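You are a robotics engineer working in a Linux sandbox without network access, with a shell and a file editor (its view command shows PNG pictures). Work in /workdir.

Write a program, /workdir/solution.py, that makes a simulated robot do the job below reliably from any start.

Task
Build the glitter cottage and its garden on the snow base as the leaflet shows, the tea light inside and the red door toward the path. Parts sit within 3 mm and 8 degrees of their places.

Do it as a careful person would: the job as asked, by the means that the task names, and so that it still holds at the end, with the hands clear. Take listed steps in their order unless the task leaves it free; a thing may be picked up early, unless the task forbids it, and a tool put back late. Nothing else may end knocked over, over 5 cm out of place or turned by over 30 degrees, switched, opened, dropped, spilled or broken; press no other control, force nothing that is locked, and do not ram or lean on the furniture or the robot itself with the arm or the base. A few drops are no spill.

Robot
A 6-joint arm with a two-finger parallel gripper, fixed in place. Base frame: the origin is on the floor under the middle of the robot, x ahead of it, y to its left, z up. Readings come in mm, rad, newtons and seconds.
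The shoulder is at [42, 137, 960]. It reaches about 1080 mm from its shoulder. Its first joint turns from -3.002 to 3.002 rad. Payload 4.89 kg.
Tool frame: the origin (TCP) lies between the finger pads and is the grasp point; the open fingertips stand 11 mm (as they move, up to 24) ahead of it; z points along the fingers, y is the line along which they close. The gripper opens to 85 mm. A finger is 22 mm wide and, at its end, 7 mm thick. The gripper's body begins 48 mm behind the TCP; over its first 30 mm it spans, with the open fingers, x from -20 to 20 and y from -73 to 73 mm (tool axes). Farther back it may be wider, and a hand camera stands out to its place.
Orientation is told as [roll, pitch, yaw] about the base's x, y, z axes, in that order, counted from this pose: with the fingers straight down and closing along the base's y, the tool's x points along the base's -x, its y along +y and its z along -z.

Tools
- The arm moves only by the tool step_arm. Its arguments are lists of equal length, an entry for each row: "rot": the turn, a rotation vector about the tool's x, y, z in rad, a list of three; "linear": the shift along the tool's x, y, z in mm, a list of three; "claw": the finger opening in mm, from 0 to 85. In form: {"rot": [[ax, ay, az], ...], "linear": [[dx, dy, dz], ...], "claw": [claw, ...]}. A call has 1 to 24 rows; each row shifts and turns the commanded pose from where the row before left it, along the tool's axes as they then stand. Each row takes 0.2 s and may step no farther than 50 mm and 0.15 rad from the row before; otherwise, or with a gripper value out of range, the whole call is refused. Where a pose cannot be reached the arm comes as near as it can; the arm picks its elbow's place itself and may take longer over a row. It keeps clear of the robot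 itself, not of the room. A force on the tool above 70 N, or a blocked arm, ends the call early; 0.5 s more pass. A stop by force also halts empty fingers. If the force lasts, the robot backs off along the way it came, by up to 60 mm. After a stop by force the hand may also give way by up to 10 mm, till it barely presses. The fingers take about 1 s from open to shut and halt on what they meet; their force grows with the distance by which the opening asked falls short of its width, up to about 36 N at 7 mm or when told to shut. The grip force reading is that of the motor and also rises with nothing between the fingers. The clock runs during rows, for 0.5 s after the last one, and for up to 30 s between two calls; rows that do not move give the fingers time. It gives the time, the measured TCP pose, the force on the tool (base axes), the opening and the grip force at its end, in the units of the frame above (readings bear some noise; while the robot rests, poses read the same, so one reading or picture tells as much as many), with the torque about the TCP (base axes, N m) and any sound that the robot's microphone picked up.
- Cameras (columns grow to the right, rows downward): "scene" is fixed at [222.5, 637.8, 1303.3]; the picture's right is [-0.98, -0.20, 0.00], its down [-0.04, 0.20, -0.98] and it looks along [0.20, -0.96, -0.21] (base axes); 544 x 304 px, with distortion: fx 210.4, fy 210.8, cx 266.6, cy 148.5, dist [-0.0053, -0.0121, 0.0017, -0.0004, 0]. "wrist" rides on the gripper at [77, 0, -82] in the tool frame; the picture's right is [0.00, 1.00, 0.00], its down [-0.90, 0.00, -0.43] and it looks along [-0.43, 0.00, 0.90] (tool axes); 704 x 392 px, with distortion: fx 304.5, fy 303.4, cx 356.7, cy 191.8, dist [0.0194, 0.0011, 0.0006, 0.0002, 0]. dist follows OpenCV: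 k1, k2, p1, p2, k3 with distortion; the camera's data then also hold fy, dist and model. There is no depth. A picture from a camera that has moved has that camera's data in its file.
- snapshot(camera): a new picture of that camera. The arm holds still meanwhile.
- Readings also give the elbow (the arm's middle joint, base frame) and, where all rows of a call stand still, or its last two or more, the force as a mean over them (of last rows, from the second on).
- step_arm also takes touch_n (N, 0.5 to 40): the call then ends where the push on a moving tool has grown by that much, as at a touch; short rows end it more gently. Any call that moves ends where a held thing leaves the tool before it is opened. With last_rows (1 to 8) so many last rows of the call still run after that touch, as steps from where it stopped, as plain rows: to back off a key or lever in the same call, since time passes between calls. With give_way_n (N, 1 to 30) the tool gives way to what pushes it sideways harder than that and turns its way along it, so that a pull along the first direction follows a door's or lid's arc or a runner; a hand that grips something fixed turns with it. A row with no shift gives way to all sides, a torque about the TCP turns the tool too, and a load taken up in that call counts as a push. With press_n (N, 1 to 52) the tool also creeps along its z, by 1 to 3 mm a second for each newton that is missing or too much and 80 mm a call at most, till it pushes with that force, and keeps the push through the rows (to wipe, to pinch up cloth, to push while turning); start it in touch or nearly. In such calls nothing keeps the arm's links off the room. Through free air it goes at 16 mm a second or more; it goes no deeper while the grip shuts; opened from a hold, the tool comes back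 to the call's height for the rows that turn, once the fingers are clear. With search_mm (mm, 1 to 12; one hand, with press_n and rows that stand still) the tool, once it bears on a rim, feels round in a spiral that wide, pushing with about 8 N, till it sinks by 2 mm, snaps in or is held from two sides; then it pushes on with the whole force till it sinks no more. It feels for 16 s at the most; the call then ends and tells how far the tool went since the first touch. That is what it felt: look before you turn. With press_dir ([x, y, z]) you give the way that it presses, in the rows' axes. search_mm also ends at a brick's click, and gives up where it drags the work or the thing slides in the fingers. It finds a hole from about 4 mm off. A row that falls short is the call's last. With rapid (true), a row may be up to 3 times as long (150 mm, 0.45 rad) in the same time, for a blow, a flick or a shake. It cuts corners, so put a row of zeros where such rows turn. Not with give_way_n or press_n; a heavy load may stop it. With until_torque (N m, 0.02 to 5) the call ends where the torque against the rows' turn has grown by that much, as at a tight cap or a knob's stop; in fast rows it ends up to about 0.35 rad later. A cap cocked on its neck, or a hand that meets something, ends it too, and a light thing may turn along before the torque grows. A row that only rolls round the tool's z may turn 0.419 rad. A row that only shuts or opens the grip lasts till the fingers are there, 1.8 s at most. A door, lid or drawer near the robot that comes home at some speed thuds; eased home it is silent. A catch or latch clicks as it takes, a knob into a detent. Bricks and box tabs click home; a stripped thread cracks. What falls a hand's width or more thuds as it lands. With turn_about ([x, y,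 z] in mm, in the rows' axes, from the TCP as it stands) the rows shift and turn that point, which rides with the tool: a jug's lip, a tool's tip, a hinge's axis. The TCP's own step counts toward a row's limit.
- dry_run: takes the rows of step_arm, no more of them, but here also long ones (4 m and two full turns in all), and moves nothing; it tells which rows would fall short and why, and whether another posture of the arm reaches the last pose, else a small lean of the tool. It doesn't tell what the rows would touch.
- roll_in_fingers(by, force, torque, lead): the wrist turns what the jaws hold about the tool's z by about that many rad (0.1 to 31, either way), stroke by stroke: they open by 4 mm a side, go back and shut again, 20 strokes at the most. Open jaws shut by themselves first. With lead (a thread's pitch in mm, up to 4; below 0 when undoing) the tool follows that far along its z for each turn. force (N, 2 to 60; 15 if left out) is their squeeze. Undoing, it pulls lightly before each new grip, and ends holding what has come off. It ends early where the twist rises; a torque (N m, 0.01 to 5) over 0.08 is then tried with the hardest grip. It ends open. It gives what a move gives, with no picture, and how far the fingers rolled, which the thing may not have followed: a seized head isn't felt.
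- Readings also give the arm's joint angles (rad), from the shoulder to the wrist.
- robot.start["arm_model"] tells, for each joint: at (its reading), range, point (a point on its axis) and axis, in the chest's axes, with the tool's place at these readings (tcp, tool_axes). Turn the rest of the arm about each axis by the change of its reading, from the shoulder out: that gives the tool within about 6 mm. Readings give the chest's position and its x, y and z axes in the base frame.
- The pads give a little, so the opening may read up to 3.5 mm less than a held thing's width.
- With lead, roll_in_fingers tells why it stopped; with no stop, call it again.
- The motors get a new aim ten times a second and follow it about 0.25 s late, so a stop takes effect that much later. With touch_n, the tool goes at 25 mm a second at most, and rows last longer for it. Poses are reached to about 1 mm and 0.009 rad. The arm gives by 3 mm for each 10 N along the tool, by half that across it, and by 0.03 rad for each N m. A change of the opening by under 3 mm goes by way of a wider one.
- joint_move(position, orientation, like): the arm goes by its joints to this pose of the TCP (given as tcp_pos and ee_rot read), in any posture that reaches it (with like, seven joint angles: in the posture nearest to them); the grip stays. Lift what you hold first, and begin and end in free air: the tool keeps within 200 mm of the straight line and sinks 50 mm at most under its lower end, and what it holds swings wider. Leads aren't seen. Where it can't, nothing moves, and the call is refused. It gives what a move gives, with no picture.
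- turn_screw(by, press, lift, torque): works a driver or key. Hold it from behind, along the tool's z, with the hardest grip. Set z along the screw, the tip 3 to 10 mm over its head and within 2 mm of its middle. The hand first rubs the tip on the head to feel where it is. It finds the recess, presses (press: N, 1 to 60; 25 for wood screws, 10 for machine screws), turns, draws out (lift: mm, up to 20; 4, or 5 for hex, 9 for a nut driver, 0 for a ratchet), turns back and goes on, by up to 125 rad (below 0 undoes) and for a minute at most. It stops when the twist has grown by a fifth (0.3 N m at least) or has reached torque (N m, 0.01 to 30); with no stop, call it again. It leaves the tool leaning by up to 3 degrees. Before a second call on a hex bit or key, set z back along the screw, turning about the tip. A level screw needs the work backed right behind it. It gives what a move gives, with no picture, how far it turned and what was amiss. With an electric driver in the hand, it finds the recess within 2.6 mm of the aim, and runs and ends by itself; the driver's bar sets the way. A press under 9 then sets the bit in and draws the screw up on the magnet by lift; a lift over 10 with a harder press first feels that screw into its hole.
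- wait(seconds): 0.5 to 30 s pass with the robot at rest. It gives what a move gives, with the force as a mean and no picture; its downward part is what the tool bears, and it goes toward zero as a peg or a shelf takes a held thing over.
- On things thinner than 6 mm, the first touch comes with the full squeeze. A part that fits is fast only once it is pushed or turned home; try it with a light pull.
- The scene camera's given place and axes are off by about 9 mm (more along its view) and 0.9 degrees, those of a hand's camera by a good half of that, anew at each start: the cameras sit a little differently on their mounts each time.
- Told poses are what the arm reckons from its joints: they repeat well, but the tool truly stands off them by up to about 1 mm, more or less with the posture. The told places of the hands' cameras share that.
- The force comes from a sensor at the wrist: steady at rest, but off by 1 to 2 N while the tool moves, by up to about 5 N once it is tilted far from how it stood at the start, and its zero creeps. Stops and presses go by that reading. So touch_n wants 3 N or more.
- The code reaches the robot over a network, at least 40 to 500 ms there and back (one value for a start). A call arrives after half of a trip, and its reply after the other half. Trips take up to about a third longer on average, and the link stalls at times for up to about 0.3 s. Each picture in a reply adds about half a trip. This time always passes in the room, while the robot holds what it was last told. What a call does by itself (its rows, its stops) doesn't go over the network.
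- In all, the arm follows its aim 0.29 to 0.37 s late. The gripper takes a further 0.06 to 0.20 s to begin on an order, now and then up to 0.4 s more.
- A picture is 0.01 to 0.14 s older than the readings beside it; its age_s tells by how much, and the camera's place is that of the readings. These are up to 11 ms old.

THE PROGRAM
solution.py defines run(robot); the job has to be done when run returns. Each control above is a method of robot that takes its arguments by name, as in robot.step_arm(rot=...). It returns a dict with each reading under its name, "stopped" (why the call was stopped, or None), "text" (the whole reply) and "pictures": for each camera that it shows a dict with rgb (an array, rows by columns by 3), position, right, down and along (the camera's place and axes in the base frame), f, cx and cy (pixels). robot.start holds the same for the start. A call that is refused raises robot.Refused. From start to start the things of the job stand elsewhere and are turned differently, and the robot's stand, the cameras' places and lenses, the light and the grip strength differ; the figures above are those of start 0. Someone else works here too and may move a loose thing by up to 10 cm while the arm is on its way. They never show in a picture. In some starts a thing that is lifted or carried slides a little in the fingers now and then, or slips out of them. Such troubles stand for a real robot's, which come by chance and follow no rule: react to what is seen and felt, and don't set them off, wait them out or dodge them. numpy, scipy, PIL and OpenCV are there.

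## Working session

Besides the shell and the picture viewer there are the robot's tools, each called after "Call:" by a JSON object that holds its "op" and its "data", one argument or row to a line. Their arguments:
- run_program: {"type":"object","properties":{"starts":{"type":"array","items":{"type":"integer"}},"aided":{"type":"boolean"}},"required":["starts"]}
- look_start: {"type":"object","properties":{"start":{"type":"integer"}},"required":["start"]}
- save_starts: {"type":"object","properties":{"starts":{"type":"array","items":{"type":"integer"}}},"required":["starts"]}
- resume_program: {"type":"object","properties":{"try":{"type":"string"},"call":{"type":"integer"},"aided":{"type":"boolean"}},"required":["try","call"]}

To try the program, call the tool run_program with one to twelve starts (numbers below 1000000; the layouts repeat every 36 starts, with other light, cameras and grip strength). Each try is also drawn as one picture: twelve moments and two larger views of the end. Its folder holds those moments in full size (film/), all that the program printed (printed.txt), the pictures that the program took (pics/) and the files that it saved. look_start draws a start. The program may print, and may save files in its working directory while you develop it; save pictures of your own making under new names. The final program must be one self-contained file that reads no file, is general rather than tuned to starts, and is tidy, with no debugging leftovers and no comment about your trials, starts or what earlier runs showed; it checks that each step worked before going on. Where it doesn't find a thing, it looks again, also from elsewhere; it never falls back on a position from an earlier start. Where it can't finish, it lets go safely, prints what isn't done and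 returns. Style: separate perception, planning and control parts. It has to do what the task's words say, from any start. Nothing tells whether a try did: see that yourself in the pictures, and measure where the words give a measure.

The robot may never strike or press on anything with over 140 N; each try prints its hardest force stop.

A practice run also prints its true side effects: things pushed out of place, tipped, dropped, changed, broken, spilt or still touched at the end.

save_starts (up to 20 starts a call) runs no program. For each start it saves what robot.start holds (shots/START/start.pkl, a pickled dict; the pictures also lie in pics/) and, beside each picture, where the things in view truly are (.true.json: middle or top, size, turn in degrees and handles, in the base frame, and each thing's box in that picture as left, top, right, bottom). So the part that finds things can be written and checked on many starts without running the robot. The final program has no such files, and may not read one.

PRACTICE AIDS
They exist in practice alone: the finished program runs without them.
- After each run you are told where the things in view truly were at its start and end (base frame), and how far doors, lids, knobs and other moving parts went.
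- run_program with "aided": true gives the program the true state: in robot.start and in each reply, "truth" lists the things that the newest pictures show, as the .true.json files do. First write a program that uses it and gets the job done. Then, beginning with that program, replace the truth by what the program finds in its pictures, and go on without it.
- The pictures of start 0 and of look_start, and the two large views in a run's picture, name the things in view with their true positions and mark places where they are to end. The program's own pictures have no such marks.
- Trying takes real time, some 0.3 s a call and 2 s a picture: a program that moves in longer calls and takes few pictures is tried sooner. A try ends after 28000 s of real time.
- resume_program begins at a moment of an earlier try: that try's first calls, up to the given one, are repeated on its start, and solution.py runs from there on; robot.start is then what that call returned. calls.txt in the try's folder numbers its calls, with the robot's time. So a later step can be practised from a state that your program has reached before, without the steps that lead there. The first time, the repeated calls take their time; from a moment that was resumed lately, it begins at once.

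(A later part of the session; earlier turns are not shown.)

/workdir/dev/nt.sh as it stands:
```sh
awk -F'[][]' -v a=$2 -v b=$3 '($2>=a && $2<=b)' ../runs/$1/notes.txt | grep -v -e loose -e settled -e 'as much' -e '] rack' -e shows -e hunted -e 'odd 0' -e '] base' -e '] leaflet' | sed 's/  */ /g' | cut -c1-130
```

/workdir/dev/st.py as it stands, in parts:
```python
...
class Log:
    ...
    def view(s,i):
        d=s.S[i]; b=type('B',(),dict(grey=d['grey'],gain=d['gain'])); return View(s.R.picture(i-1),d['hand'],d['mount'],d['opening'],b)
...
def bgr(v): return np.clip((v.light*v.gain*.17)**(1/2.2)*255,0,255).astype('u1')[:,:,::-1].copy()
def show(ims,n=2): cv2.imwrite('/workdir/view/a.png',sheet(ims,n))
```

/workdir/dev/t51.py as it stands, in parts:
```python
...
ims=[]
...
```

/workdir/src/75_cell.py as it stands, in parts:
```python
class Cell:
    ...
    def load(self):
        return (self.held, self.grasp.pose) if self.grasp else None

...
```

```bash
cd /workdir/dev; python brief.py 028 | cut -c1-1500
```

```text
##### 028_start120
 |0 TL cal 0.98 |60 WG <slide rack (-11.09 -27.87 0.03 | -0 0 0)> p40 odd@86:117 |104 DG p10 |137 SW <slide rack (10.08 27.12 0.75 | 1 -3 3)> |183 SW |217 ro p30 JAM@235 JAM@239 JAM@245 JAM@252 JAM@258 JAM@266 TROUBLE@268(roof does not go into its place) <stage roof> p30 SLID@271 p20 refit?@278:0.07 TROUBLE@278(roof is not where it was) fallen@296(l0 r1.61) p40 JAM@316 JAM@320 JAM@330 JAM@340 JAM@346 JAM@358 TROUBLE@360(roof does not go into its place) <stage roof> p40 p20 JAM@386 JAM@390 JAM@394 SLID@400 JAM@403 JAM@411 JAM@420 TROUBLE@422(roof does not go into its place) <stage roof> p20 p20 JAM@449 JAM@455 JAM@459 JAM@465 JAM@475 JAM@490 TROUBLE@492(roof does not go into its place) <stage roof> p20 p20 JAM@519 JAM@523 JAM@532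 JAM@540 JAM@547 JAM@554 TROUBLE@556(roof does not go into its place) <stage roof> p20 p20 SLID@576 JAM@583 JAM@587 JAM@593 JAM@600 JAM@607 |619 GT p10 |657 GT <stage tree> p20 |699 CT p10 |728 la p10 |754 sn p20 |777 fe SLID@791 |803 fe !!@815 left TROUBLE@815(fence slipped out of fingers) |845 en t1658.00
##### 028_start121
 |0 TL cal 0.98 p15 refit?@30:0.01 TROUBLE@30(tea light is not where it was) fallen@48(l0 r1.42) p10 |88 WG |112 DG |144 SW |180 SW |211 ro p20 |233 GT p10 |254 GT p10 |298 CT p20 |320 la SLID@336 JAM@354 JAM@370 JAM@378 JAM@401 JAM@417 JAM@429 JAM@436 JAM@455 TROUBLE@457(lantern does not go into its place) <stage lantern> p2 p10 |502 sn |533 fe |563 fe |590 en t1061.10
##### 028_start122
 |0 TL cal 0.98 |55 WG p30 |79 DG p10 |103 SW |134 SW |165 ro p30 |189 GT p10 |213 GT p10 |239 CT p10 |259 la p10 |291 sn |317 fe |356 fe |383 en t796.80
##### 028_start123
 |0 TL cal 0.98 <slide snow base (-11.02 -10.17 -0.01 | -0 0 -0)> odd@48:48 |63 WG <slide rack (-11.48 -27.72 0.06 | -0 -0 0)> p20 |101 DG <slide rack (11.69 27.25 0.39 | 1 -2 -0)> |145 SW |175 SW |214 ro p10 |234 GT p10 |262 GT p10 |294 CT p10 |317 la p10 |338 sn <stage snowman> p20 |392 fe |415 fe |449 en t838.40
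##### 028_start124
 |0 TL cal 0.98 <slide snow base (-12.68 -21.54 0.04 | -0 -0 122)> p10 |80 WG <slide rack (-1.92 -44.96 0.12 | -0 0 -140)> p40 |113 DG p10 |137 SW <slide rack (-3.77 45.35 -0.21 | 5 -2 137)> |172 SW p10 |206 ro p40 |226 GT p10 |250 GT p30 |280 CT p10 |305 la p10 |337 sn |369 fe |399 fe |441 en t821.10
##### 028_start126
 |0 TL cal 0.98 p15 |58 WG |90 DG |119 SW |153 SW |185 ro p10 |210 GT |247 GT p10 |280 CT <stage tree> p30 p10 |326 la p10 |355 sn |405 fe |438 fe |462 en t958.80
##### 028_start127
 |0 TL cal 0.98 p10 |51 WG <slide rack (0.00 0.00 0.00 | -0 0 -279)> p40 |92 DG p20 |118 SW <slide rack (0.92 -0.90 -0.77 | -2 -5 265)> |164 SW |186 ro p10 refit?@188:0.07 TROUBLE@188(roof is not where it was) fallen@205(l0 r1.61) fallen@215(l0 r1.05) p40 |238 GT p10 |267 GT p10 |299 CT p20 |329 la SLID@347 TROUBLE@349(arm fell short) TROUBLE@350(arm fell short) TROUBLE@351(arm fell short) <stage lantern> p17 SLID@363 SLID@384 SLID@389 refit?@400:0.15 TROUBLE@400(lantern is not where it was) fallen@419(l84 r0.41) fallen@426(l37 r0.90) p20 TROUBLE@433(stopped in row 3: force on tool changed by as much a) p20 refit?@444:0.00 TROUBLE@444(lantern is not where it was) refit?@455:0.20 TROUBLE@455(lantern is not where it was) fallen@470(l2 r-0.15) fallen@478(l96 r0.30) TROUBLE@478(arm finds no way to bring lantern to its place) fallen@493(l83 r-0.22) fallen@503(l97 r0.36) fallen@511(l21 r-0.17) fallen@518(l90 r0.41) TROUBLE@518(arm finds no way to bring lantern to its place) refit?@529:0.18 TROUBLE@529(lantern is not where it was) fallen@545(l48 r0.32) fallen@553(l57 r0.29) fallen@561(l11 r-0.15) TROUBLE@561(arm finds no way to bring lantern to its place)
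##### 028_start128
 |0 TL cal 0.98 |58 WG |87 DG |120 SW |149 SW |181 ro JAM@201 JAM@205 JAM@213 JAM@219 JAM@225 |236 GT p10 |260 GT p10 |288 CT p10 |312 la p10 |335 sn p30 |369 fe |418 fe |441 en t840.60
```

View /workdir/runs/028_start127/film.png

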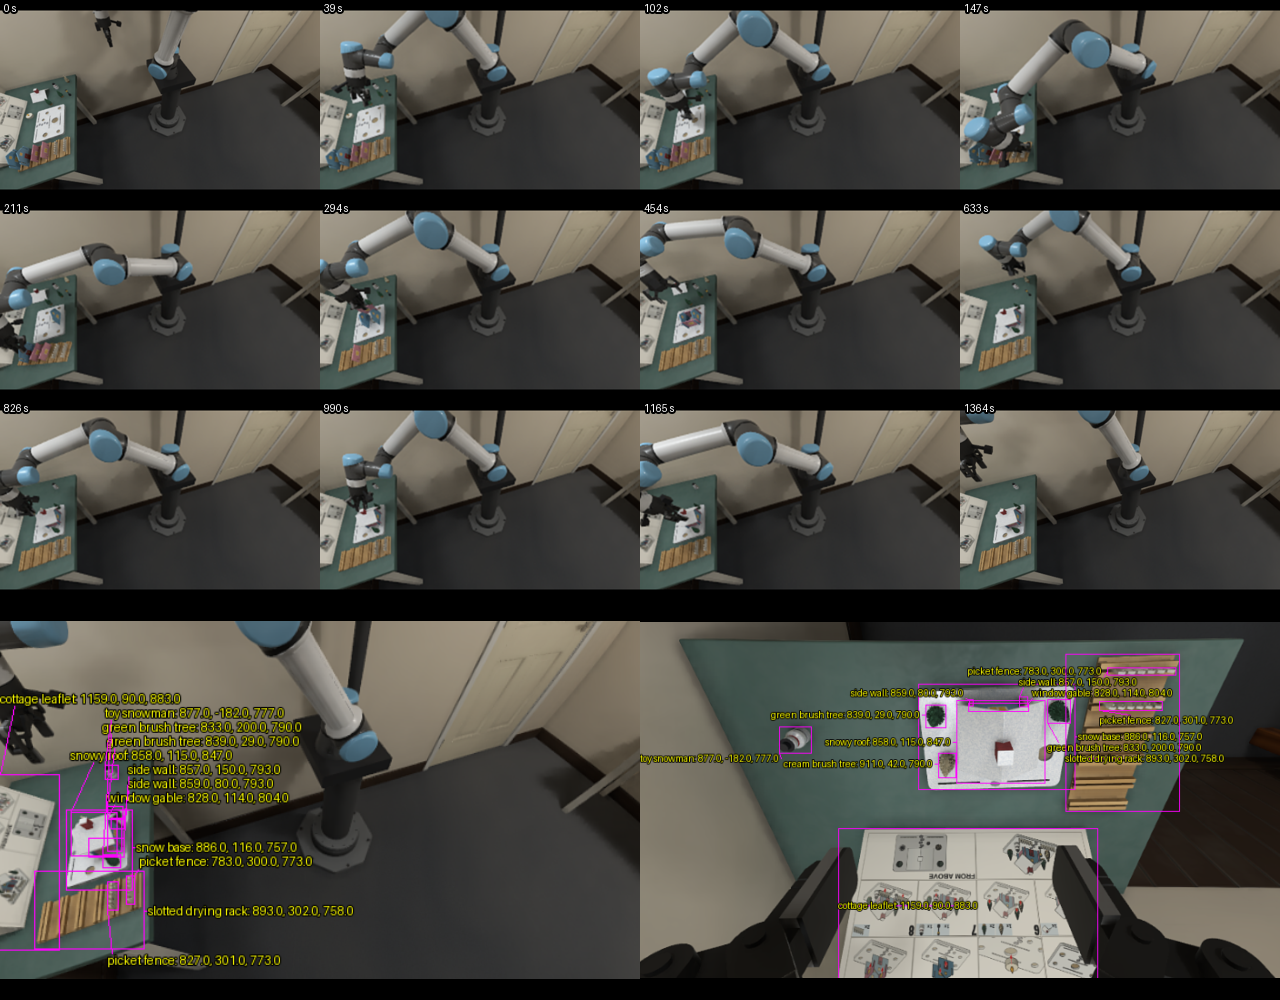

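```bash
cd /workdir/dev; sh nt.sh 028_start127 329 460 | grep -v -e 'refit snow'; grep -n -A0 'settled' ../runs/028_start127/notes.txt | sed -n '/\[3[3-9]/p' | cut -c1-80
```

```text
[329] refit cream tree (-0.32 0.04 1.55 | -41 -9 -3) 0.71 57.93
[329] seated (-0.32 0.04 1.55 | -41 -9 -3)
[329] == lantern 680.40
[329] plan lantern 2.16 0.00 13 seat
[332] refit lantern (0.42 1.34 0.25 | -0 -1 0) 0.93 51.56
[338] refit lantern (-0.04 -0.11 0.16 | -0 -1 0) 0.90 117.49
[339] gripped 13.50 33.30 [0.1 0.06 0.65] (0.62 -0.02 -0.70 | -5 -2 2)
[340] held [-0.43 0.03 0.65 8.15 1.73 -0.38] 0.95
[342] kept 0.94 slid 0.94 0.69
[342] held [-0.39 0.04 0.55 8.05 1.56 -0.35] 0.94
[345] kept 0.90 slid 0.90 0.17
[345] held [-0.5 0.05 0.71 8.85 0.77 -0.19] 0.90
[347] kept 0.43 slid 0.80 27.12
[347] SLID [ -1.59 0.13 20.7 7.78 -290.79 -0.12]
[347] held [ -2.2 0.1 21.41 8.09 -289.36 -0.14] 1.00
[349] TROUBLE the arm fell short 
[350] TROUBLE the arm fell short 
[351] TROUBLE the arm fell short 
[360] plan lantern 1.27 16.59 13 [ 831.02 -116.64 749.67]
[363] kept 0.30 slid 0.53 24.85
[363] SLID [ -6.34 0.13 42.52 7.79 -512.5 -0.22]
[363] held [ -6.18 0.98 43.35 1.23 -506.68 1.04] 0.27
[369] refit lantern (5.82 0.78 0.15 | -0 1 -0) 0.95 21.53
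[369] seated (5.82 0.78 0.15 | -0 1 -0)
[369] plan lantern 2.17 0.00 13 seat
[372] refit lantern (0.04 0.07 -0.01 | 1 -1 0) 0.96 51.42
[375] refit lantern (0.05 0.03 0.01 | 0 -1 0) 0.89 117.47
[376] gripped 13.50 32.60 [-0.34 -0.65 0.51] (-0.16 -0.10 -0.19 | -4 -2 -2)
[377] held [ 0.09 -0.01 0.27 5.52 2.93 -0.37] 0.89
[379] kept 0.91 slid 0.93 1.54
[379] held [ 0.09 0.05 0.27 6.41 2.98 -0.32] 0.91
[382] kept 0.85 slid 0.89 0.28
[382] held [0.18 0.05 0.15 6.54 2.31 0.16] 0.85
[384] kept 0.41 slid 0.83 20.51
[384] SLID [ -0.97 -0.55 20.29 9.67 -24.04 -0.24]
[384] held [ -0.68 -0.49 20.5 9.18 -21.61 -0.23] 0.67
[389] kept 0.21 slid 0.89 20.11
[389] SLID [ 5.48 0.02 35.53 5.41 86.69 -0.62]
[389] held [ 5.68 0.03 35.72 5.33 88.74 -0.62] 0.89
[396] entry [0. 0.] 4.71 [0.24 0.04 0.82] 0
[397] down -2.39 [ 0.54 -0.46 0.28]
[400] refit lantern (-0.01 -0.12 -2.10 | 23 -2 0) 0.15 19.75
[400] TROUBLE the lantern is not where it was 
[408] seed lantern [740.15 62.98 753.67]
[419] fallen lantern [741.91 206.1 758.06] 83.66 0.41
[419] seed lantern [927.57 87. 778.11]
[426] fallen lantern [911.47 88.95 786.79] 36.77 0.90
[426] plan lantern 4.14 20.00 13 seat
[428] refit lantern (0.18 -0.34 -0.19 | -6 -15 21) 0.87 28.60
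[442] plan lantern 5.04 20.00 13 seat
[444] refit lantern (-0.00 -0.00 0.00 | 0 -0 0) 0.00 0.00
[444] TROUBLE the lantern is not where it was 
[453] plan lantern 2.19 0.00 13 seat
[455] refit lantern (-3.43 -0.45 -0.01 | 0 0 0) 0.20 51.02
[455] TROUBLE the lantern is not where it was 
311:[336]    settled 3 [-0.4  -0.16]
344:[373]    settled 0 [-0.01 -0.28]
358:[388]    settled 3 [0.15 0.03]
363:[394]    settled 4 [-0.02  0.09]
```

```bash
cd /workdir/dev; export OMP_NUM_THREADS=1; cat t72.py; timeout 200 python t72.py 028_start127 342 344 347 363 384 389
```

```text
from st import *
L=Log(sys.argv[1]); ims=[]
for i in map(int,sys.argv[2:]):
    v=L.view(i); sc=L.scene(i); h=L.held(i,sc)
    im=overlay(globals(),v,[(h[0].at(v.hand@h[2]),sc.things(h[0]))] if h else [],k=2)[200:784,480:950].copy(); cv2.putText(im,str(i),(5,20),0,.7,(0,0,255),2); ims.append(im)
cv2.imwrite('/workdir/view/a.png',cv2.resize(sheet(ims,4),None,fx=.8,fy=.8,interpolation=cv2.INTER_AREA))Traceback (most recent call last):
  File "/workdir/dev/t72.py", line 4, in <module>
    v=L.view(i); sc=L.scene(i); h=L.held(i,sc)
  File "/workdir/dev/st.py", line 15, in view
    d=s.S[i]; b=type('B',(),dict(grey=d['grey'],gain=d['gain'])); return View(s.R.picture(i-1),d['hand'],d['mount'],d['opening'],b)
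      ~~~^^^
KeyError: 344
```

```bash
cd /workdir/dev; export OMP_NUM_THREADS=1; timeout 200 python t72.py 028_start127 342 345 347 363 382 384 389
```

```text
(no output)
```

View /workdir/view/a.png

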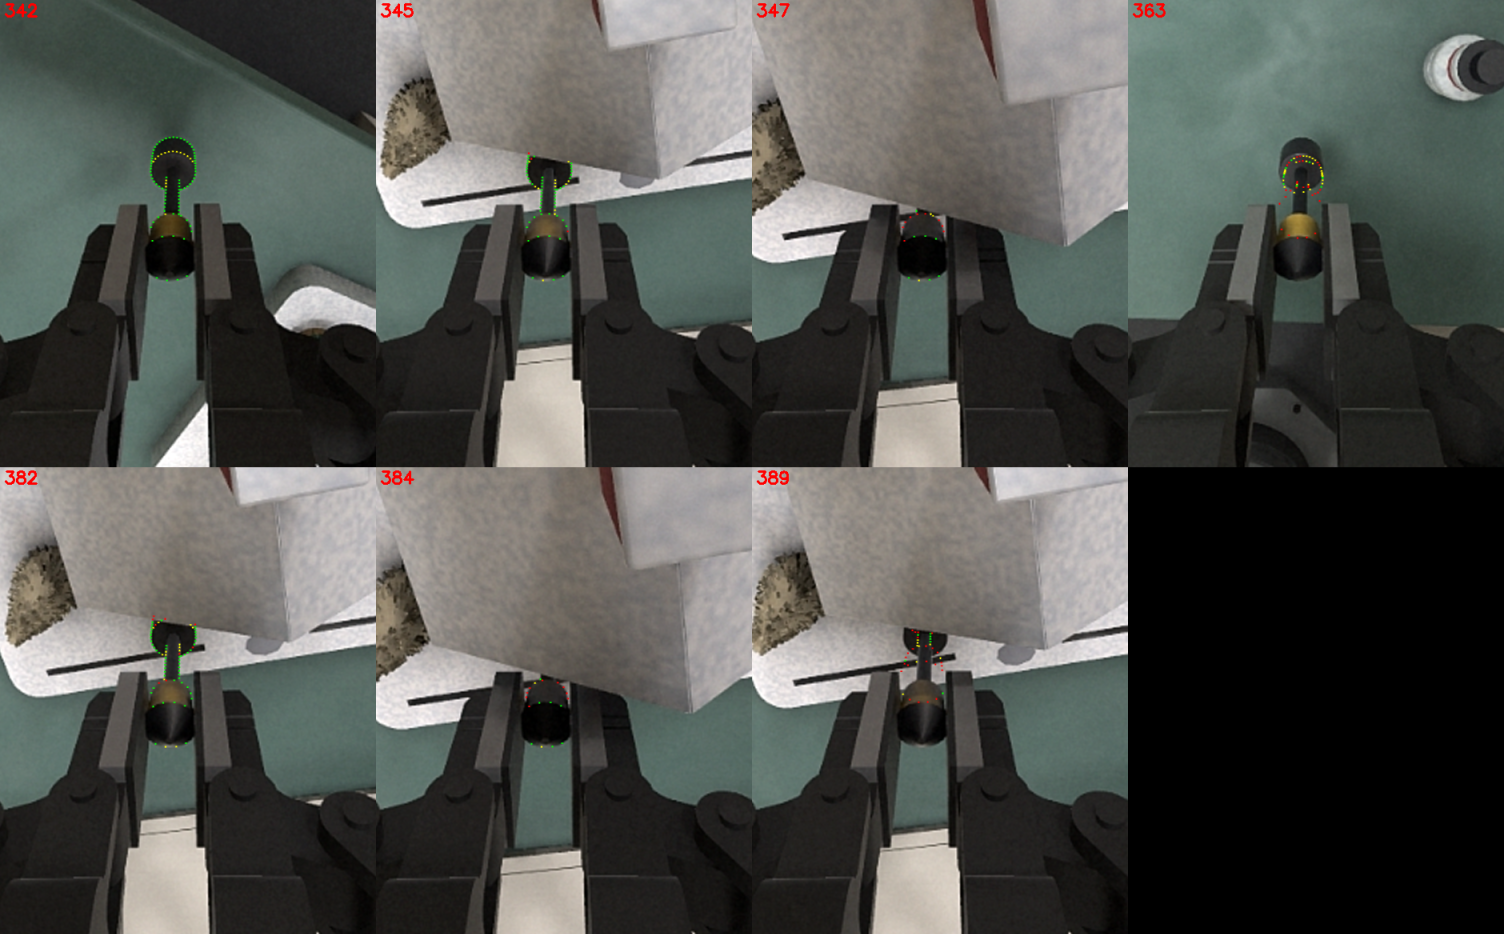

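```bash
cd /workdir/dev; export OMP_NUM_THREADS=1; sh nt.sh 028_start121 329 502 | grep -v -e 'JAM' | head -70; timeout 200 python t72.py 028_start121 $(python -c "
import pickle;S=pickle.load(open('/workdir/runs/028_start121/states.pkl','rb'));print(*[k for k in sorted(S) if 329<k<400 and S[k]['grasp']][:8])")
```

```text
[329] gripped 13.70 28.90 [ 0.37 -0.1 0.35] (-0.11 -0.09 0.08 | 1 -1 1)
[330] held [ 0.16 -0.08 -0.01 -4.79 1.78 0.35] 0.90
[332] kept 0.89 slid 0.92 0.73
[332] held [ 0.14 -0.21 0.05 -5.53 0.82 0.52] 0.91
[334] refit snow base (-0.01 0.11 0.06 | -1 -1 -0) 0.96 251.47
[334] kept 0.94 slid 0.95 1.30
[334] held [ 0.15 -0.06 0.03 -2.2 -1.24 0.33] 0.95
[336] refit snow base (0.05 -0.11 0.00 | 0 -1 0) 0.95 165.99
[336] kept 0.66 slid 1.00 3.25
[336] SLID [ 1.38 0.16 -1.29 -7.4 25.67 0.44]
[336] held [ 1.54 0.17 -1.39 -9.81 27.23 0.44] 1.00
[340] refit snow base (-0.09 -0.07 0.14 | -1 -0 -0) 0.97 158.99
[340] kept 1.00 slid 0.92 2.41
[340] held [ 1.49 0.18 -1.37 -9. 23.85 0.46] 1.00
[354] entry [0. 0.] 7.43 [-1.58 0.26 6.47] 0
[356] refit snow base (0.14 0.03 -0.19 | -0 -1 0) 0.95 152.00
[356] kept 0.90 slid 1.00 1.24
[356] held [ 1.53 0.23 -1.39 -7.53 24.59 0.47] 0.90
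[365] refit snow base (-0.21 -0.21 0.19 | -0 0 -0) 0.97 155.00
[365] kept 0.80 slid 0.90 1.45
[365] held [ 1.54 0.19 -1.38 -9.83 23.93 0.46] 0.90
[370] entry [0. 0.] 7.43 [-1.45 -0.68 6.95] 0
[372] refit snow base (0.05 0.01 -0.24 | -0 -0 -0) 0.97 151.00
[372] kept 1.00 slid 1.00 1.08
[372] held [ 1.51 0.18 -1.37 -10.53 24.82 0.45] 1.00
[376] refit snow base (-0.05 -0.01 -0.12 | -0 0 -0) 0.98 155.00
[376] kept 0.90 slid 1.00 2.01
[376] held [ 1.43 0.09 -1.35 -15.1 26.03 0.43] 1.00
[378] entry [0.6 0. ] 7.99 [-1.12 0.62 5.57] 0
[380] refit snow base (-0.06 0.10 0.36 | 0 0 0) 0.98 154.00
[380] kept 0.90 slid 0.90 1.63
[380] held [ 1.54 0.18 -1.38 -11.22 24.19 0.45] 0.90
[399] refit snow base (-0.05 -0.11 -0.09 | 0 0 -0) 0.96 153.00
[399] kept 1.00 slid 1.00 1.52
[399] held [ 1.48 0.17 -1.37 -12.2 25.11 0.45] 1.00
[401] entry [-0.6 0. ] 7.83 [-1.53 0.23 6.47] 0
[403] refit snow base (0.05 0.17 -0.11 | -0 -0 0) 0.98 150.00
[403] kept 1.00 slid 1.00 0.61
[403] held [ 1.51 0.22 -1.38 -9.13 25.43 0.46] 1.00
[409] refit snow base (0.31 -0.06 0.11 | -0 -0 0) 0.96 155.00
[409] kept 1.00 slid 1.00 0.99
[409] held [ 1.49 0.2 -1.38 -10.32 25.15 0.46] 1.00
[417] entry [0.3 0.52] 7.63 [-1.81 0.16 6.79] 0
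[419] refit snow base (-0.25 0.00 -0.11 | 0 0 -0) 0.97 153.00
[419] kept 1.00 slid 1.00 1.33
[419] held [ 1.48 0.17 -1.36 -10.68 25.38 0.45] 1.00
[426] refit snow base (0.00 -0.32 0.18 | 0 0 -0) 0.97 153.00
[426] kept 1.00 slid 1.00 0.54
[426] held [ 1.48 0.19 -1.37 -8.47 26.09 0.45] 1.00
[429] entry [-0.3 -0.52] 7.65 [-1.43 -0.04 6.32] 0
[431] refit snow base (-0.15 0.21 -0.14 | -0 -0 0) 0.96 153.00
[431] kept 1.00 slid 1.00 1.68
[431] held [ 1.41 0.19 -1.33 -8.44 25.92 0.46] 1.00
[434] refit snow base (0.21 0.05 -0.16 | -0 -0 -0) 0.97 151.00
[434] kept 0.90 slid 0.90 0.50
[434] held [ 1.5 0.21 -1.38 -7.74 25.7 0.46] 0.90
[436] entry [-0.3 0.52] 8.05 [-0.62 0.23 6.01] 0
[438] refit snow base (-0.15 0.06 0.15 | 0 0 0) 0.96 153.00
[438] kept 1.00 slid 1.00 1.12
[438] held [ 1.48 0.15 -1.36 -10.8 25.74 0.44] 1.00
[446] refit snow base (0.02 -0.32 0.01 | 0 0 -0) 0.97 154.00
[446] kept 1.00 slid 1.00 1.03
[446] held [ 1.44 0.13 -1.37 -11.49 25.97 0.44] 1.00
[455] entry [ 0.3 -0.52] 7.80 [-0.91 0.44 6.6 ] 0
[457] TROUBLE the lantern does not go into its place 
[457] plan lantern 1.22 1.66 13 [ 712.15 -135.33 749.94]
[460] kept 0.90 slid 0.95 2.54
[460] held [ 0.99 -0.06 -1.05 -8.95 6.29 0.72] 0.97
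[465] refit lantern (1.35 -1.80 0.03 | -1 0 -0) 0.97 52.48
[465] seated (1.35 -1.80 0.03 | -1 0 -0)
```

View /workdir/view/a.png

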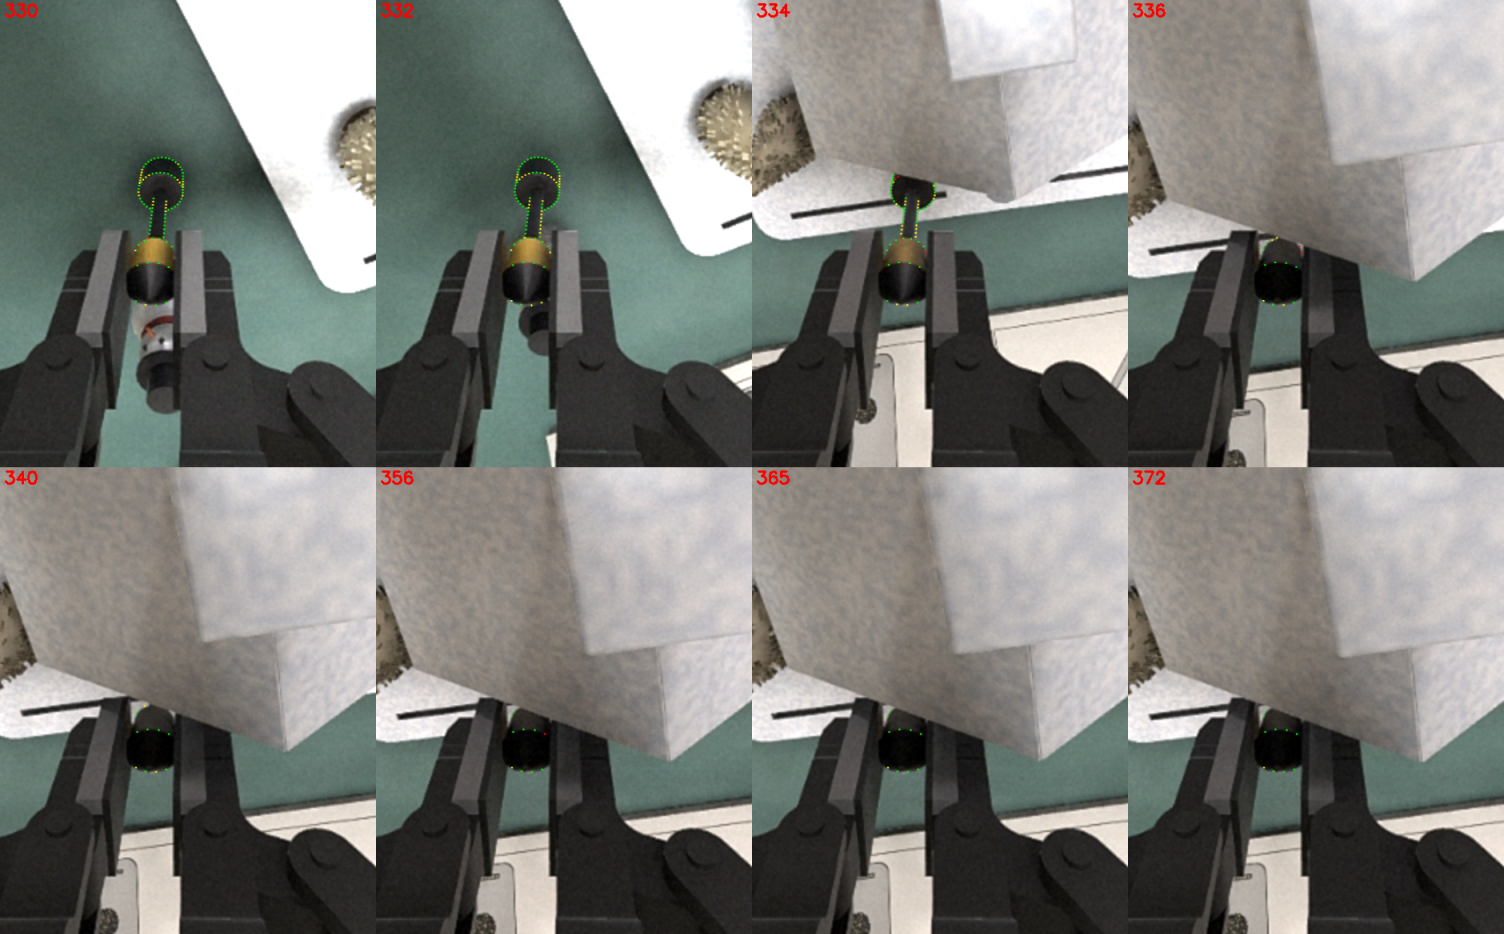

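```bash
cd /workdir/dev; export OMP_NUM_THREADS=1; sh nt.sh 028_start120 100 300 | grep -e seated -e entry -e down -e SLID -e TROUBLE -e '==' -e 'plan' -e 'refit roof'; sh nt.sh 028_start120 217 240;  sh nt.sh 028_start120 570 620 | grep -v -e kept -e JAM; sh nt.sh 028_start128 58 236 | grep -e seated -e entry -e down -e SLID -e TROUBLE -e '==' -e 'plan' -e 'refit roof'
```

```text
[100] entry [0. 0.] 7.70 [ 0.09 -0.26 0.2 ] 0
[101] down 0.43 [-0.64 -0.66 3.97]
[104] seated (-0.08 -0.07 0.26 | -3 8 -0)
[104] == door gable 238.20
[104] plan door gable 1.59 10.00 3 seat
[133] entry [0. 0.] 7.53 [ 0.12 -0.31 0.38] 0
[134] down -0.08 [-1.46 0.32 4.08]
[137] seated (-0.04 0.43 1.40 | 8 -9 -4)
[137] == side wall 300.80
[137] plan slide rack (10.08 27.12 0.75 | 1 -3 3)
[153] plan side wall 1.40 0.00 3 seat
[178] entry [0. 0.] 37.25 [ 0.3 -0.01 0.13] 0
[180] down -0.25 [-1.26 -0.34 5.89]
[183] seated (0.19 -0.09 -0.08 | 4 -2 -2)
[183] == side wall 392.00
[183] plan side wall 1.45 0.00 3 seat
[212] entry [0. 0.] 37.68 [-0.41 -0.48 0.3 ] 0
[214] down 0.18 [-0.09 0.06 1.67]
[217] seated (-0.01 0.03 -0.71 | -5 -4 -4)
[217] == roof 461.80
[217] plan roof 1.94 30.00 18 seat
[220] refit roof (-0.48 -0.08 0.64 | 1 1 -2) 0.95 209.60
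[224] refit roof (0.09 0.28 0.37 | 1 -0 -0) 0.91 402.62
[235] entry [0. 0.] 13.41 [-0.93 0.62 3.09] 0
[239] entry [0. 0.] 13.28 [-0.12 -0.04 3.01] 0
[245] entry [0. 0.8] 12.97 [-0.06 -0.07 3.9 ] 0
[252] entry [ 0. -0.8] 13.14 [-1.41 -0.62 3.8 ] 0
[258] entry [0. 1.6] 13.03 [-0.56 0.36 2.82] 0
[266] entry [ 0. -1.6] 13.28 [-0.83 0.5 3.49] 0
[268] TROUBLE the roof does not go into its place 
[268] plan roof 5.17 29.79 18 [ 948. -175.33 750.42]
[271] SLID [ 0.64 0.05 2.02 -5.04 -34.15 -0.64]
[276] refit roof (0.81 0.54 0.39 | 4 0 -3) 0.95 212.28
[276] seated (0.81 0.54 0.39 | 4 0 -3)
[276] plan roof 1.62 20.00 18 seat
[278] refit roof (-1.25 -2.96 0.03 | 0 0 15) 0.07 213.65
[278] TROUBLE the roof is not where it was 
[296] plan roof 4.17 40.00 25.50 seat
[299] refit roof (0.25 -0.40 0.23 | 1 -0 -1) 0.84 194.43
[217] refit snow base (0.48 0.21 0.05 | 1 -0 -0) 1.00 401.37
[217] refit side wall (-0.01 0.03 -0.71 | -5 -4 -4) 1.00 54.87
[217] seated (-0.01 0.03 -0.71 | -5 -4 -4)
[217] == roof 461.80
[217] plan roof 1.94 30.00 18 seat
[220] refit roof (-0.48 -0.08 0.64 | 1 1 -2) 0.95 209.60
[224] refit roof (0.09 0.28 0.37 | 1 -0 -0) 0.91 402.62
[225] gripped 17.90 18.50 [-0.2 1.05 -0.92] (-0.97 -0.13 0.04 | 3 2 -3)
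[226] held [ 0.85 0.03 -0.02 -3.18 -3.68 3.42] 0.92
[228] kept 0.93 slid 0.92 0.06
[228] held [ 0.87 0.01 -0.06 -3.42 -3.85 3.38] 0.93
[231] refit snow base (-0.13 -0.22 0.06 | -1 -1 1) 0.81 82.51
[231] kept 0.83 slid 0.80 4.70
[231] held [ 1.07 0.02 -0.07 -3.14 -3.53 3.26] 0.83
[233] refit snow base (-0.06 -0.04 -0.12 | -1 -1 -0) 0.79 112.24
[233] kept 0.95 slid 0.95 0.26
[233] held [ 1.04 0.01 -0.04 -3.6 -2.94 2.81] 0.95
[235] entry [0. 0.] 13.41 [-0.93 0.62 3.09] 0
[235] JAM
[237] refit snow base (-0.13 0.06 0.03 | -0 1 -0) 0.83 116.69
[237] kept 0.95 slid 0.95 0.21
[237] held [ 1.01 0. -0. -3.78 -3.34 2.57] 0.95
[239] entry [0. 0.] 13.28 [-0.12 -0.04 3.01] 0
[239] JAM
[570] gripped 17.90 22.70 [ 0.14 0.46 -1.27] (0.07 0.11 0.28 | -0 4 1)
[571] held [ 0. 0.02 -0.35 0.07 -2.82 -0.32] 0.89
[573] held [ 0.02 0.02 -0.39 -0.35 -2.68 -0.4 ] 0.92
[576] refit snow base (-0.27 0.42 0.29 | 1 1 -1) 0.89 267.19
[576] SLID [ 2.46 0.05 6.13 -0.38 -3.14 -0.53]
[576] held [ 2.33 0.05 5.85 -0.37 -7.25 -0.52] 0.79
[578] refit snow base (-0.09 -0.11 -0.18 | -0 -1 0) 0.98 268.16
[578] held [ 2.4 0.06 5.78 -0.01 -7.8 -0.09] 0.82
[581] refit snow base (-0.02 -0.16 0.03 | 0 1 -0) 0.97 266.18
[581] held [ 2.38 0.07 5.77 -0.13 -7.25 -0.3 ] 0.81
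[583] entry [0. 0.] 13.35 [-0.4 0.58 3.92] 0
[585] refit snow base (-0.01 0.22 0.31 | 1 0 -0) 0.98 267.39
[585] held [ 2.42 0.07 5.78 0.24 -7.89 0.15] 0.80
[587] entry [0. 0.] 12.73 [-1.08 -0.35 3.36] 0
[589] refit snow base (0.05 0.07 -0.06 | -1 0 0) 0.98 266.99
[589] held [ 2.41 0.07 5.8 0.12 -7.72 -0.07] 0.80
[591] refit snow base (-0.02 0.05 -0.09 | 1 0 0) 0.98 265.08
[591] held [ 2.42 0.07 5.78 0.36 -7.76 0.44] 0.82
[593] entry [0. 0.8] 12.97 [-0.43 -0.16 3.46] 0
[595] refit snow base (-0.12 -0.34 -0.00 | 0 -0 -0) 0.98 264.62
[595] held [ 2.38 0.06 5.78 0.04 -7. -0.12] 0.82
[598] refit snow base (-0.07 0.15 -0.38 | -1 -0 0) 0.97 271.31
[598] held [ 2.4 0.07 5.76 0.29 -7.06 0.05] 0.80
[600] entry [ 0. -0.8] 13.56 [-0.15 0.69 2.82] 0
[602] refit snow base (0.22 -0.00 0.41 | -1 1 -0) 0.98 271.47
[602] held [ 2.36 0.06 5.78 0.13 -6.33 -0.55] 0.80
[605] refit snow base (0.22 0.15 0.05 | 0 -1 0) 0.98 263.65
[605] held [ 2.4 0.07 5.78 0.37 -6.93 -0.04] 0.81
[607] entry [0. 1.6] 12.91 [-0.79 -0.2 3.31] 0
[609] refit snow base (-0.07 -0.17 0.03 | 0 0 -0) 0.98 266.55
[609] held [ 2.39 0.07 5.78 0.27 -6.49 0.15] 0.80
[613] refit snow base (-0.06 -0.08 -0.13 | -0 0 -0) 0.98 268.95
[613] held [ 2.4 0.06 5.76 0.32 -6.5 0.04] 0.82
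[615] entry [ 0. -1.6] 11.62 [0.44 0.01 0.17] 0
[616] down 0.02 [0.54 0.49 3.62]
[619] refit snow base (-0.24 0.13 0.03 | -0 -0 1) 0.97 308.64
[619] refit roof (0.04 -0.59 0.62 | 23 3 10) 0.64 215.09
[619] seated (0.04 -0.59 0.62 | 23 3 10)
[619] == green tree 1199.70
[619] plan green tree 1.41 10.00 25 seat
[58] seated (0.09 0.26 -0.35 | -2 -1 -1)
[58] == window gable 139.50
[58] plan window gable 0.85 0.00 3 seat
[83] entry [0. 0.] 7.43 [-0.29 -0.11 0.18] 0
[84] down -0.47 [-0.62 0.09 3.47]
[87] seated (-0.46 -0.37 1.16 | -2 -13 4)
[87] == door gable 187.80
[87] plan door gable 0.75 0.00 3 seat
[116] entry [0. 0.] 7.59 [ 0.04 -0.47 1.44] 0
[117] down -0.52 [-0.64 0.65 4.64]
[120] seated (-0.09 -0.18 0.23 | -3 -16 2)
[120] == side wall 244.10
[120] plan side wall 1.36 0.00 3 seat
[144] entry [0. 0.] 36.36 [-0.21 -0.15 0.19] 0
[146] down 0.26 [-0.72 0.24 3.85]
[149] seated (0.45 0.22 -0.00 | 2 1 1)
[149] == side wall 297.80
[149] plan side wall 1.32 0.00 3 seat
[176] entry [0. 0.] 36.47 [ 0.12 -0.14 0.71] 0
[178] down -0.03 [-1.08 0.16 6.07]
[181] seated (0.02 0.14 -0.97 | 13 1 -3)
[181] == roof 359.00
[181] plan roof 1.10 0.00 18 seat
[184] refit roof (0.65 1.06 -0.54 | -1 -1 4) 0.85 167.56
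[187] refit roof (-0.06 -0.46 0.93 | -2 1 -1) 0.81 357.69
[201] entry [0. 0.] 12.97 [-0.3 -0.1 2.85] 0
[205] entry [0. 0.] 12.63 [-0.1 0.01 3.17] 0
[213] entry [0. 0.8] 13.01 [-0.39 0.03 3.68] 0
[219] entry [ 0. -0.8] 13.08 [-0.35 0.1 3.67] 0
[225] entry [0. 1.6] 13.15 [-0.04 0.14 2.99] 0
[232] entry [ 0. -1.6] 11.66 [-0.02 0.1 0.38] 0
[233] down -0.24 [0.03 0.08 3.01]
[236] refit roof (0.37 -1.70 0.09 | 1 -2 4) 0.83 168.29
[236] seated (0.37 -1.70 0.09 | 1 -2 4)
[236] == green tree 450.60
[236] plan green tree 1.32 10.00 25 seat
```

```bash
cd /workdir/runs; python - <<'E'
import glob,re
for f in sorted(glob.glob('02*/notes.txt')):
    on=False; out=[]
    for l in open(f):
        if '== ' in l: on='== roof' in l
        m=re.search(r'entry \[(.*?)\] (\S+) \[(.*?)\]',l)
        if on and m: out.append('%s:%.1f/%.1f'%(m[1].split()[1],float(m[2]),float(m[3].split()[2])))
        m=re.search(r'seated \((\S+) (\S+) (\S+)',l)
        if on and m and out: out.append('S(%s %s)'%(m[1],m[2]))
    if out: print(f[:-10],' '.join(out)[:150])
E
ls /workdir/view | head -40; cat /workdir/dev/leaf.py | head -30
```

```text
020_start42 0.:11.8/0.7 S(-0.07 -0.12)
020_start44 0.:11.2/0.5 S(-0.46 0.60)
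020_start51 0.:11.6/0.4 S(-0.14 -0.72)
020_start52 0.:10.3/-0.2 S(-0.86 0.28)
020_start60 0.:11.9/-0.2 S(-0.09 0.06)
020_start64 0.:10.9/-0.3 S(-0.22 0.10)
020_start71 0.:11.5/-0.2 S(0.19 -0.24)
021_start1 0.:11.8/0.8 S(0.02 0.37)
021_start10 0.:11.4/0.1 S(0.01 -0.09)
021_start19 0.:11.3/0.2 S(-0.32 -0.21)
021_start5 0.:11.8/0.3 S(0.13 0.74)
022_start13 0.:11.3/-0.6 S(0.29 -0.74)
025_start100 0.:10.7/0.2 S(-0.13 0.31)
025_start101 0.:11.6/-0.0 S(0.01 -2.29)
025_start102 0.:12.2/-0.1 S(0.26 0.06)
025_start105 0.:11.3/-0.1 S(-0.12 -1.57)
025_start107 0.:11.9/-0.1 S(-0.09 0.07)
026_start103 0.:11.3/0.2 S(0.05 0.26)
026_start104 0.:11.8/0.1 S(0.16 -0.21)
026_start106 0.:12.1/0.6 S(-0.09 -0.15)
026_start108 0.:11.6/0.2 S(-0.01 -0.42)
026_start109 0.:11.4/0.1 S(-0.45 -0.18)
026_start110 0.:11.3/0.0 S(-0.03 0.12)
026_start111 0.:13.4/3.0 0.:13.2/2.2 0.8:12.9/3.4 -0.8:11.8/0.1 S(0.26 -1.09)
026_start125 0.:11.2/-0.1 S(-0.40 -0.27)
027_start112 0.:11.8/0.4 S(0.17 -0.05)
027_start113 0.:11.6/0.5 S(-0.18 0.51)
027_start114 0.:12.2/-0.2 S(0.03 0.71)
027_start115 0.:11.7/0.3 S(0.23 -0.05)
027_start116 0.:12.1/0.3 S(-0.07 0.23)
027_start117 0.:11.8/0.1 S(-0.37 0.66)
027_start118 0.:10.9/0.1 S(0.03 0.44)
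027_start119 0.:11.1/0.2 S(-0.01 0.39)
028_start120 0.:13.4/3.1 0.:13.3/3.0 0.8:13.0/3.9 -0.8:13.1/3.8 1.6:13.0/2.8 -1.6:13.3/3.5 S(0.81 0.54) 0.:13.7/3.3 0.:13.2/4.1 0.8:13.2/4.1 -0.8:13.1/3.4 1.6:13.7
028_start121 0.:11.4/0.3 S(0.13 -1.13)
028_start122 0.:11.6/0.4 S(0.00 0.46)
028_start123 0.:11.8/0.0 S(0.05 -0.39)
028_start124 0.:11.4/0.1 S(-0.53 -1.90)
028_start126 0.:11.6/0.3 S(-0.24 -0.92)
028_start127 0.:11.8/0.0 S(0.55 0.17)
028_start128 0.:13.0/2.9 0.:12.6/3.2 0.8:13.0/3.7 -0.8:13.1/3.7 1.6:13.2/3.0 -1.6:11.7/0.4 S(0.37 -1.70)
a.png
b.png
e0.png
e1.png
e10.png
e11.png
e12.png
e13.png
e2.png
e3.png
e4.png
e5.png
e6.png
e7.png
e8.png
e9.png
s0.png
s1.png
s2.png
scene0.png
scene1.png
scene2.png
wrist0.png
wrist1.png
wrist2.png
import sys; sys.path.insert(0,'/workdir/dev')
from common import *
from replay import Replay
load('0','1','2','3')
def rect(views,L,k=2.0):
    ys,ss=np.meshgrid(np.arange(210,-210,-1/k),np.arange(1,0,-1/(325*k)))
    P=apply(L,np.stack([191*ss,ys,1.5+263.5*ss],-1)); best=np.zeros(P.shape[:2]); out=np.zeros(P.shape,'f4'); n=L[:3,:3]@unit(np.array([-263.5,0,191]))
    for v in views:
        px=v.project(P); d=v.eye-P; q=(unit(d)@n)**2/norm(d)**2*v.within(px)*(apply(inverse(v.pose),P)[...,2]>20)*(v.read(v.fingers(6).astype('u1'),px,cv2.INTER_NEAREST)==0)
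        im=v.read(v.light*v.gain,px,cv2.INTER_CUBIC); m=q>best; out[m]=im[m]; best[m]=q[m]
    out/=np.percentile(out,90); return (np.clip(out*.85,0,1)**(1/2.2)*255).astype('u1')[:,:,::-1]
if __name__=='__main__':
    ims=[]
    for s in (1,9,16,33):
        log=pickle.load(open(f'/workdir/runs/010_start{s}/log.pkl','rb'))
        vs=[View(e['pic'],e['hand'],e['mount'],e['opening']) for e in log]
        L=[t for t in tthings(globals(),things(s)) if t.name=='leaflet'][0].pose
        ims.append(rect(vs,L,1.7))
    cv2.imwrite('/workdir/view/a.png',sheet(ims,2))
```

```bash
cd /workdir/dev; export OMP_NUM_THREADS=1; cat > t77.py <<'E'
from st import *
L=Log(sys.argv[1]); ims=[]
for i in map(int,sys.argv[2:]):
    v=L.view(i); im=cv2.resize(bgr(v),None,fx=1.1,fy=1.1,interpolation=cv2.INTER_CUBIC); cv2.putText(im,str(i),(5,20),0,.7,(0,0,255),2); ims.append(im)
show(ims,2)
E
timeout 100 python t77.py 028_start120 217 231 233 576 578 619; grep -l -e 'fallen roof.* \(9\|1[0-9]\)[0-9]\.[0-9]* [01]\.' ../runs/*/notes.txt; grep -h 'fallen roof' ../runs/*/notes.txt | head -20
```

```text
../runs/019_start35/notes.txt
[338]   fallen roof [878.93  -8.9  797.98] 2.13 -1.65
[347]   fallen roof [864.65 -89.17 811.58] 79.41 -2.50
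[356]   fallen roof [862.3  -19.87 798.44] 124.53 -1.63
[373]   fallen roof [884.62  28.09 788.82] 127.93 -1.11
[383]   fallen roof [885.69 -32.78 790.16] 127.38 -1.57
[392]   fallen roof [894.83  25.28 788.55] 130.01 -1.19
[408]   fallen roof [884.54  26.25 790.89] 129.22 -0.54
[417]   fallen roof [865.75 -60.02 816.67] 111.19 -1.80
[427]   fallen roof [886.79  33.52 790.24] 125.13 -1.33
[444]   fallen roof [852.95 -97.9  834.92] 74.19 -1.92
[454]   fallen roof [881.87 -12.4  796.15] 1.03 -0.79
[464]   fallen roof [874.77 -59.83 810.97] 96.09 -1.81
[481]   fallen roof [897.81  42.33 789.09] 128.88 -1.06
[491]   fallen roof [879.21   5.77 798.  ] 2.28 -1.81
[500]   fallen roof [871.67 -60.28 808.04] 112.98 -1.59
[517]   fallen roof [880.83   9.28 785.54] 128.24 -0.80
[526]   fallen roof [1101.57  132.76  792.24] 120.81 0.00
[533]   fallen roof [1095.96  120.75  782.44] 134.37 0.00
[592]   fallen roof [896.06  29.2  787.74] 130.18 -1.15
[601]   fallen roof [867.96 -61.91 814.42] 89.48 -1.81
```

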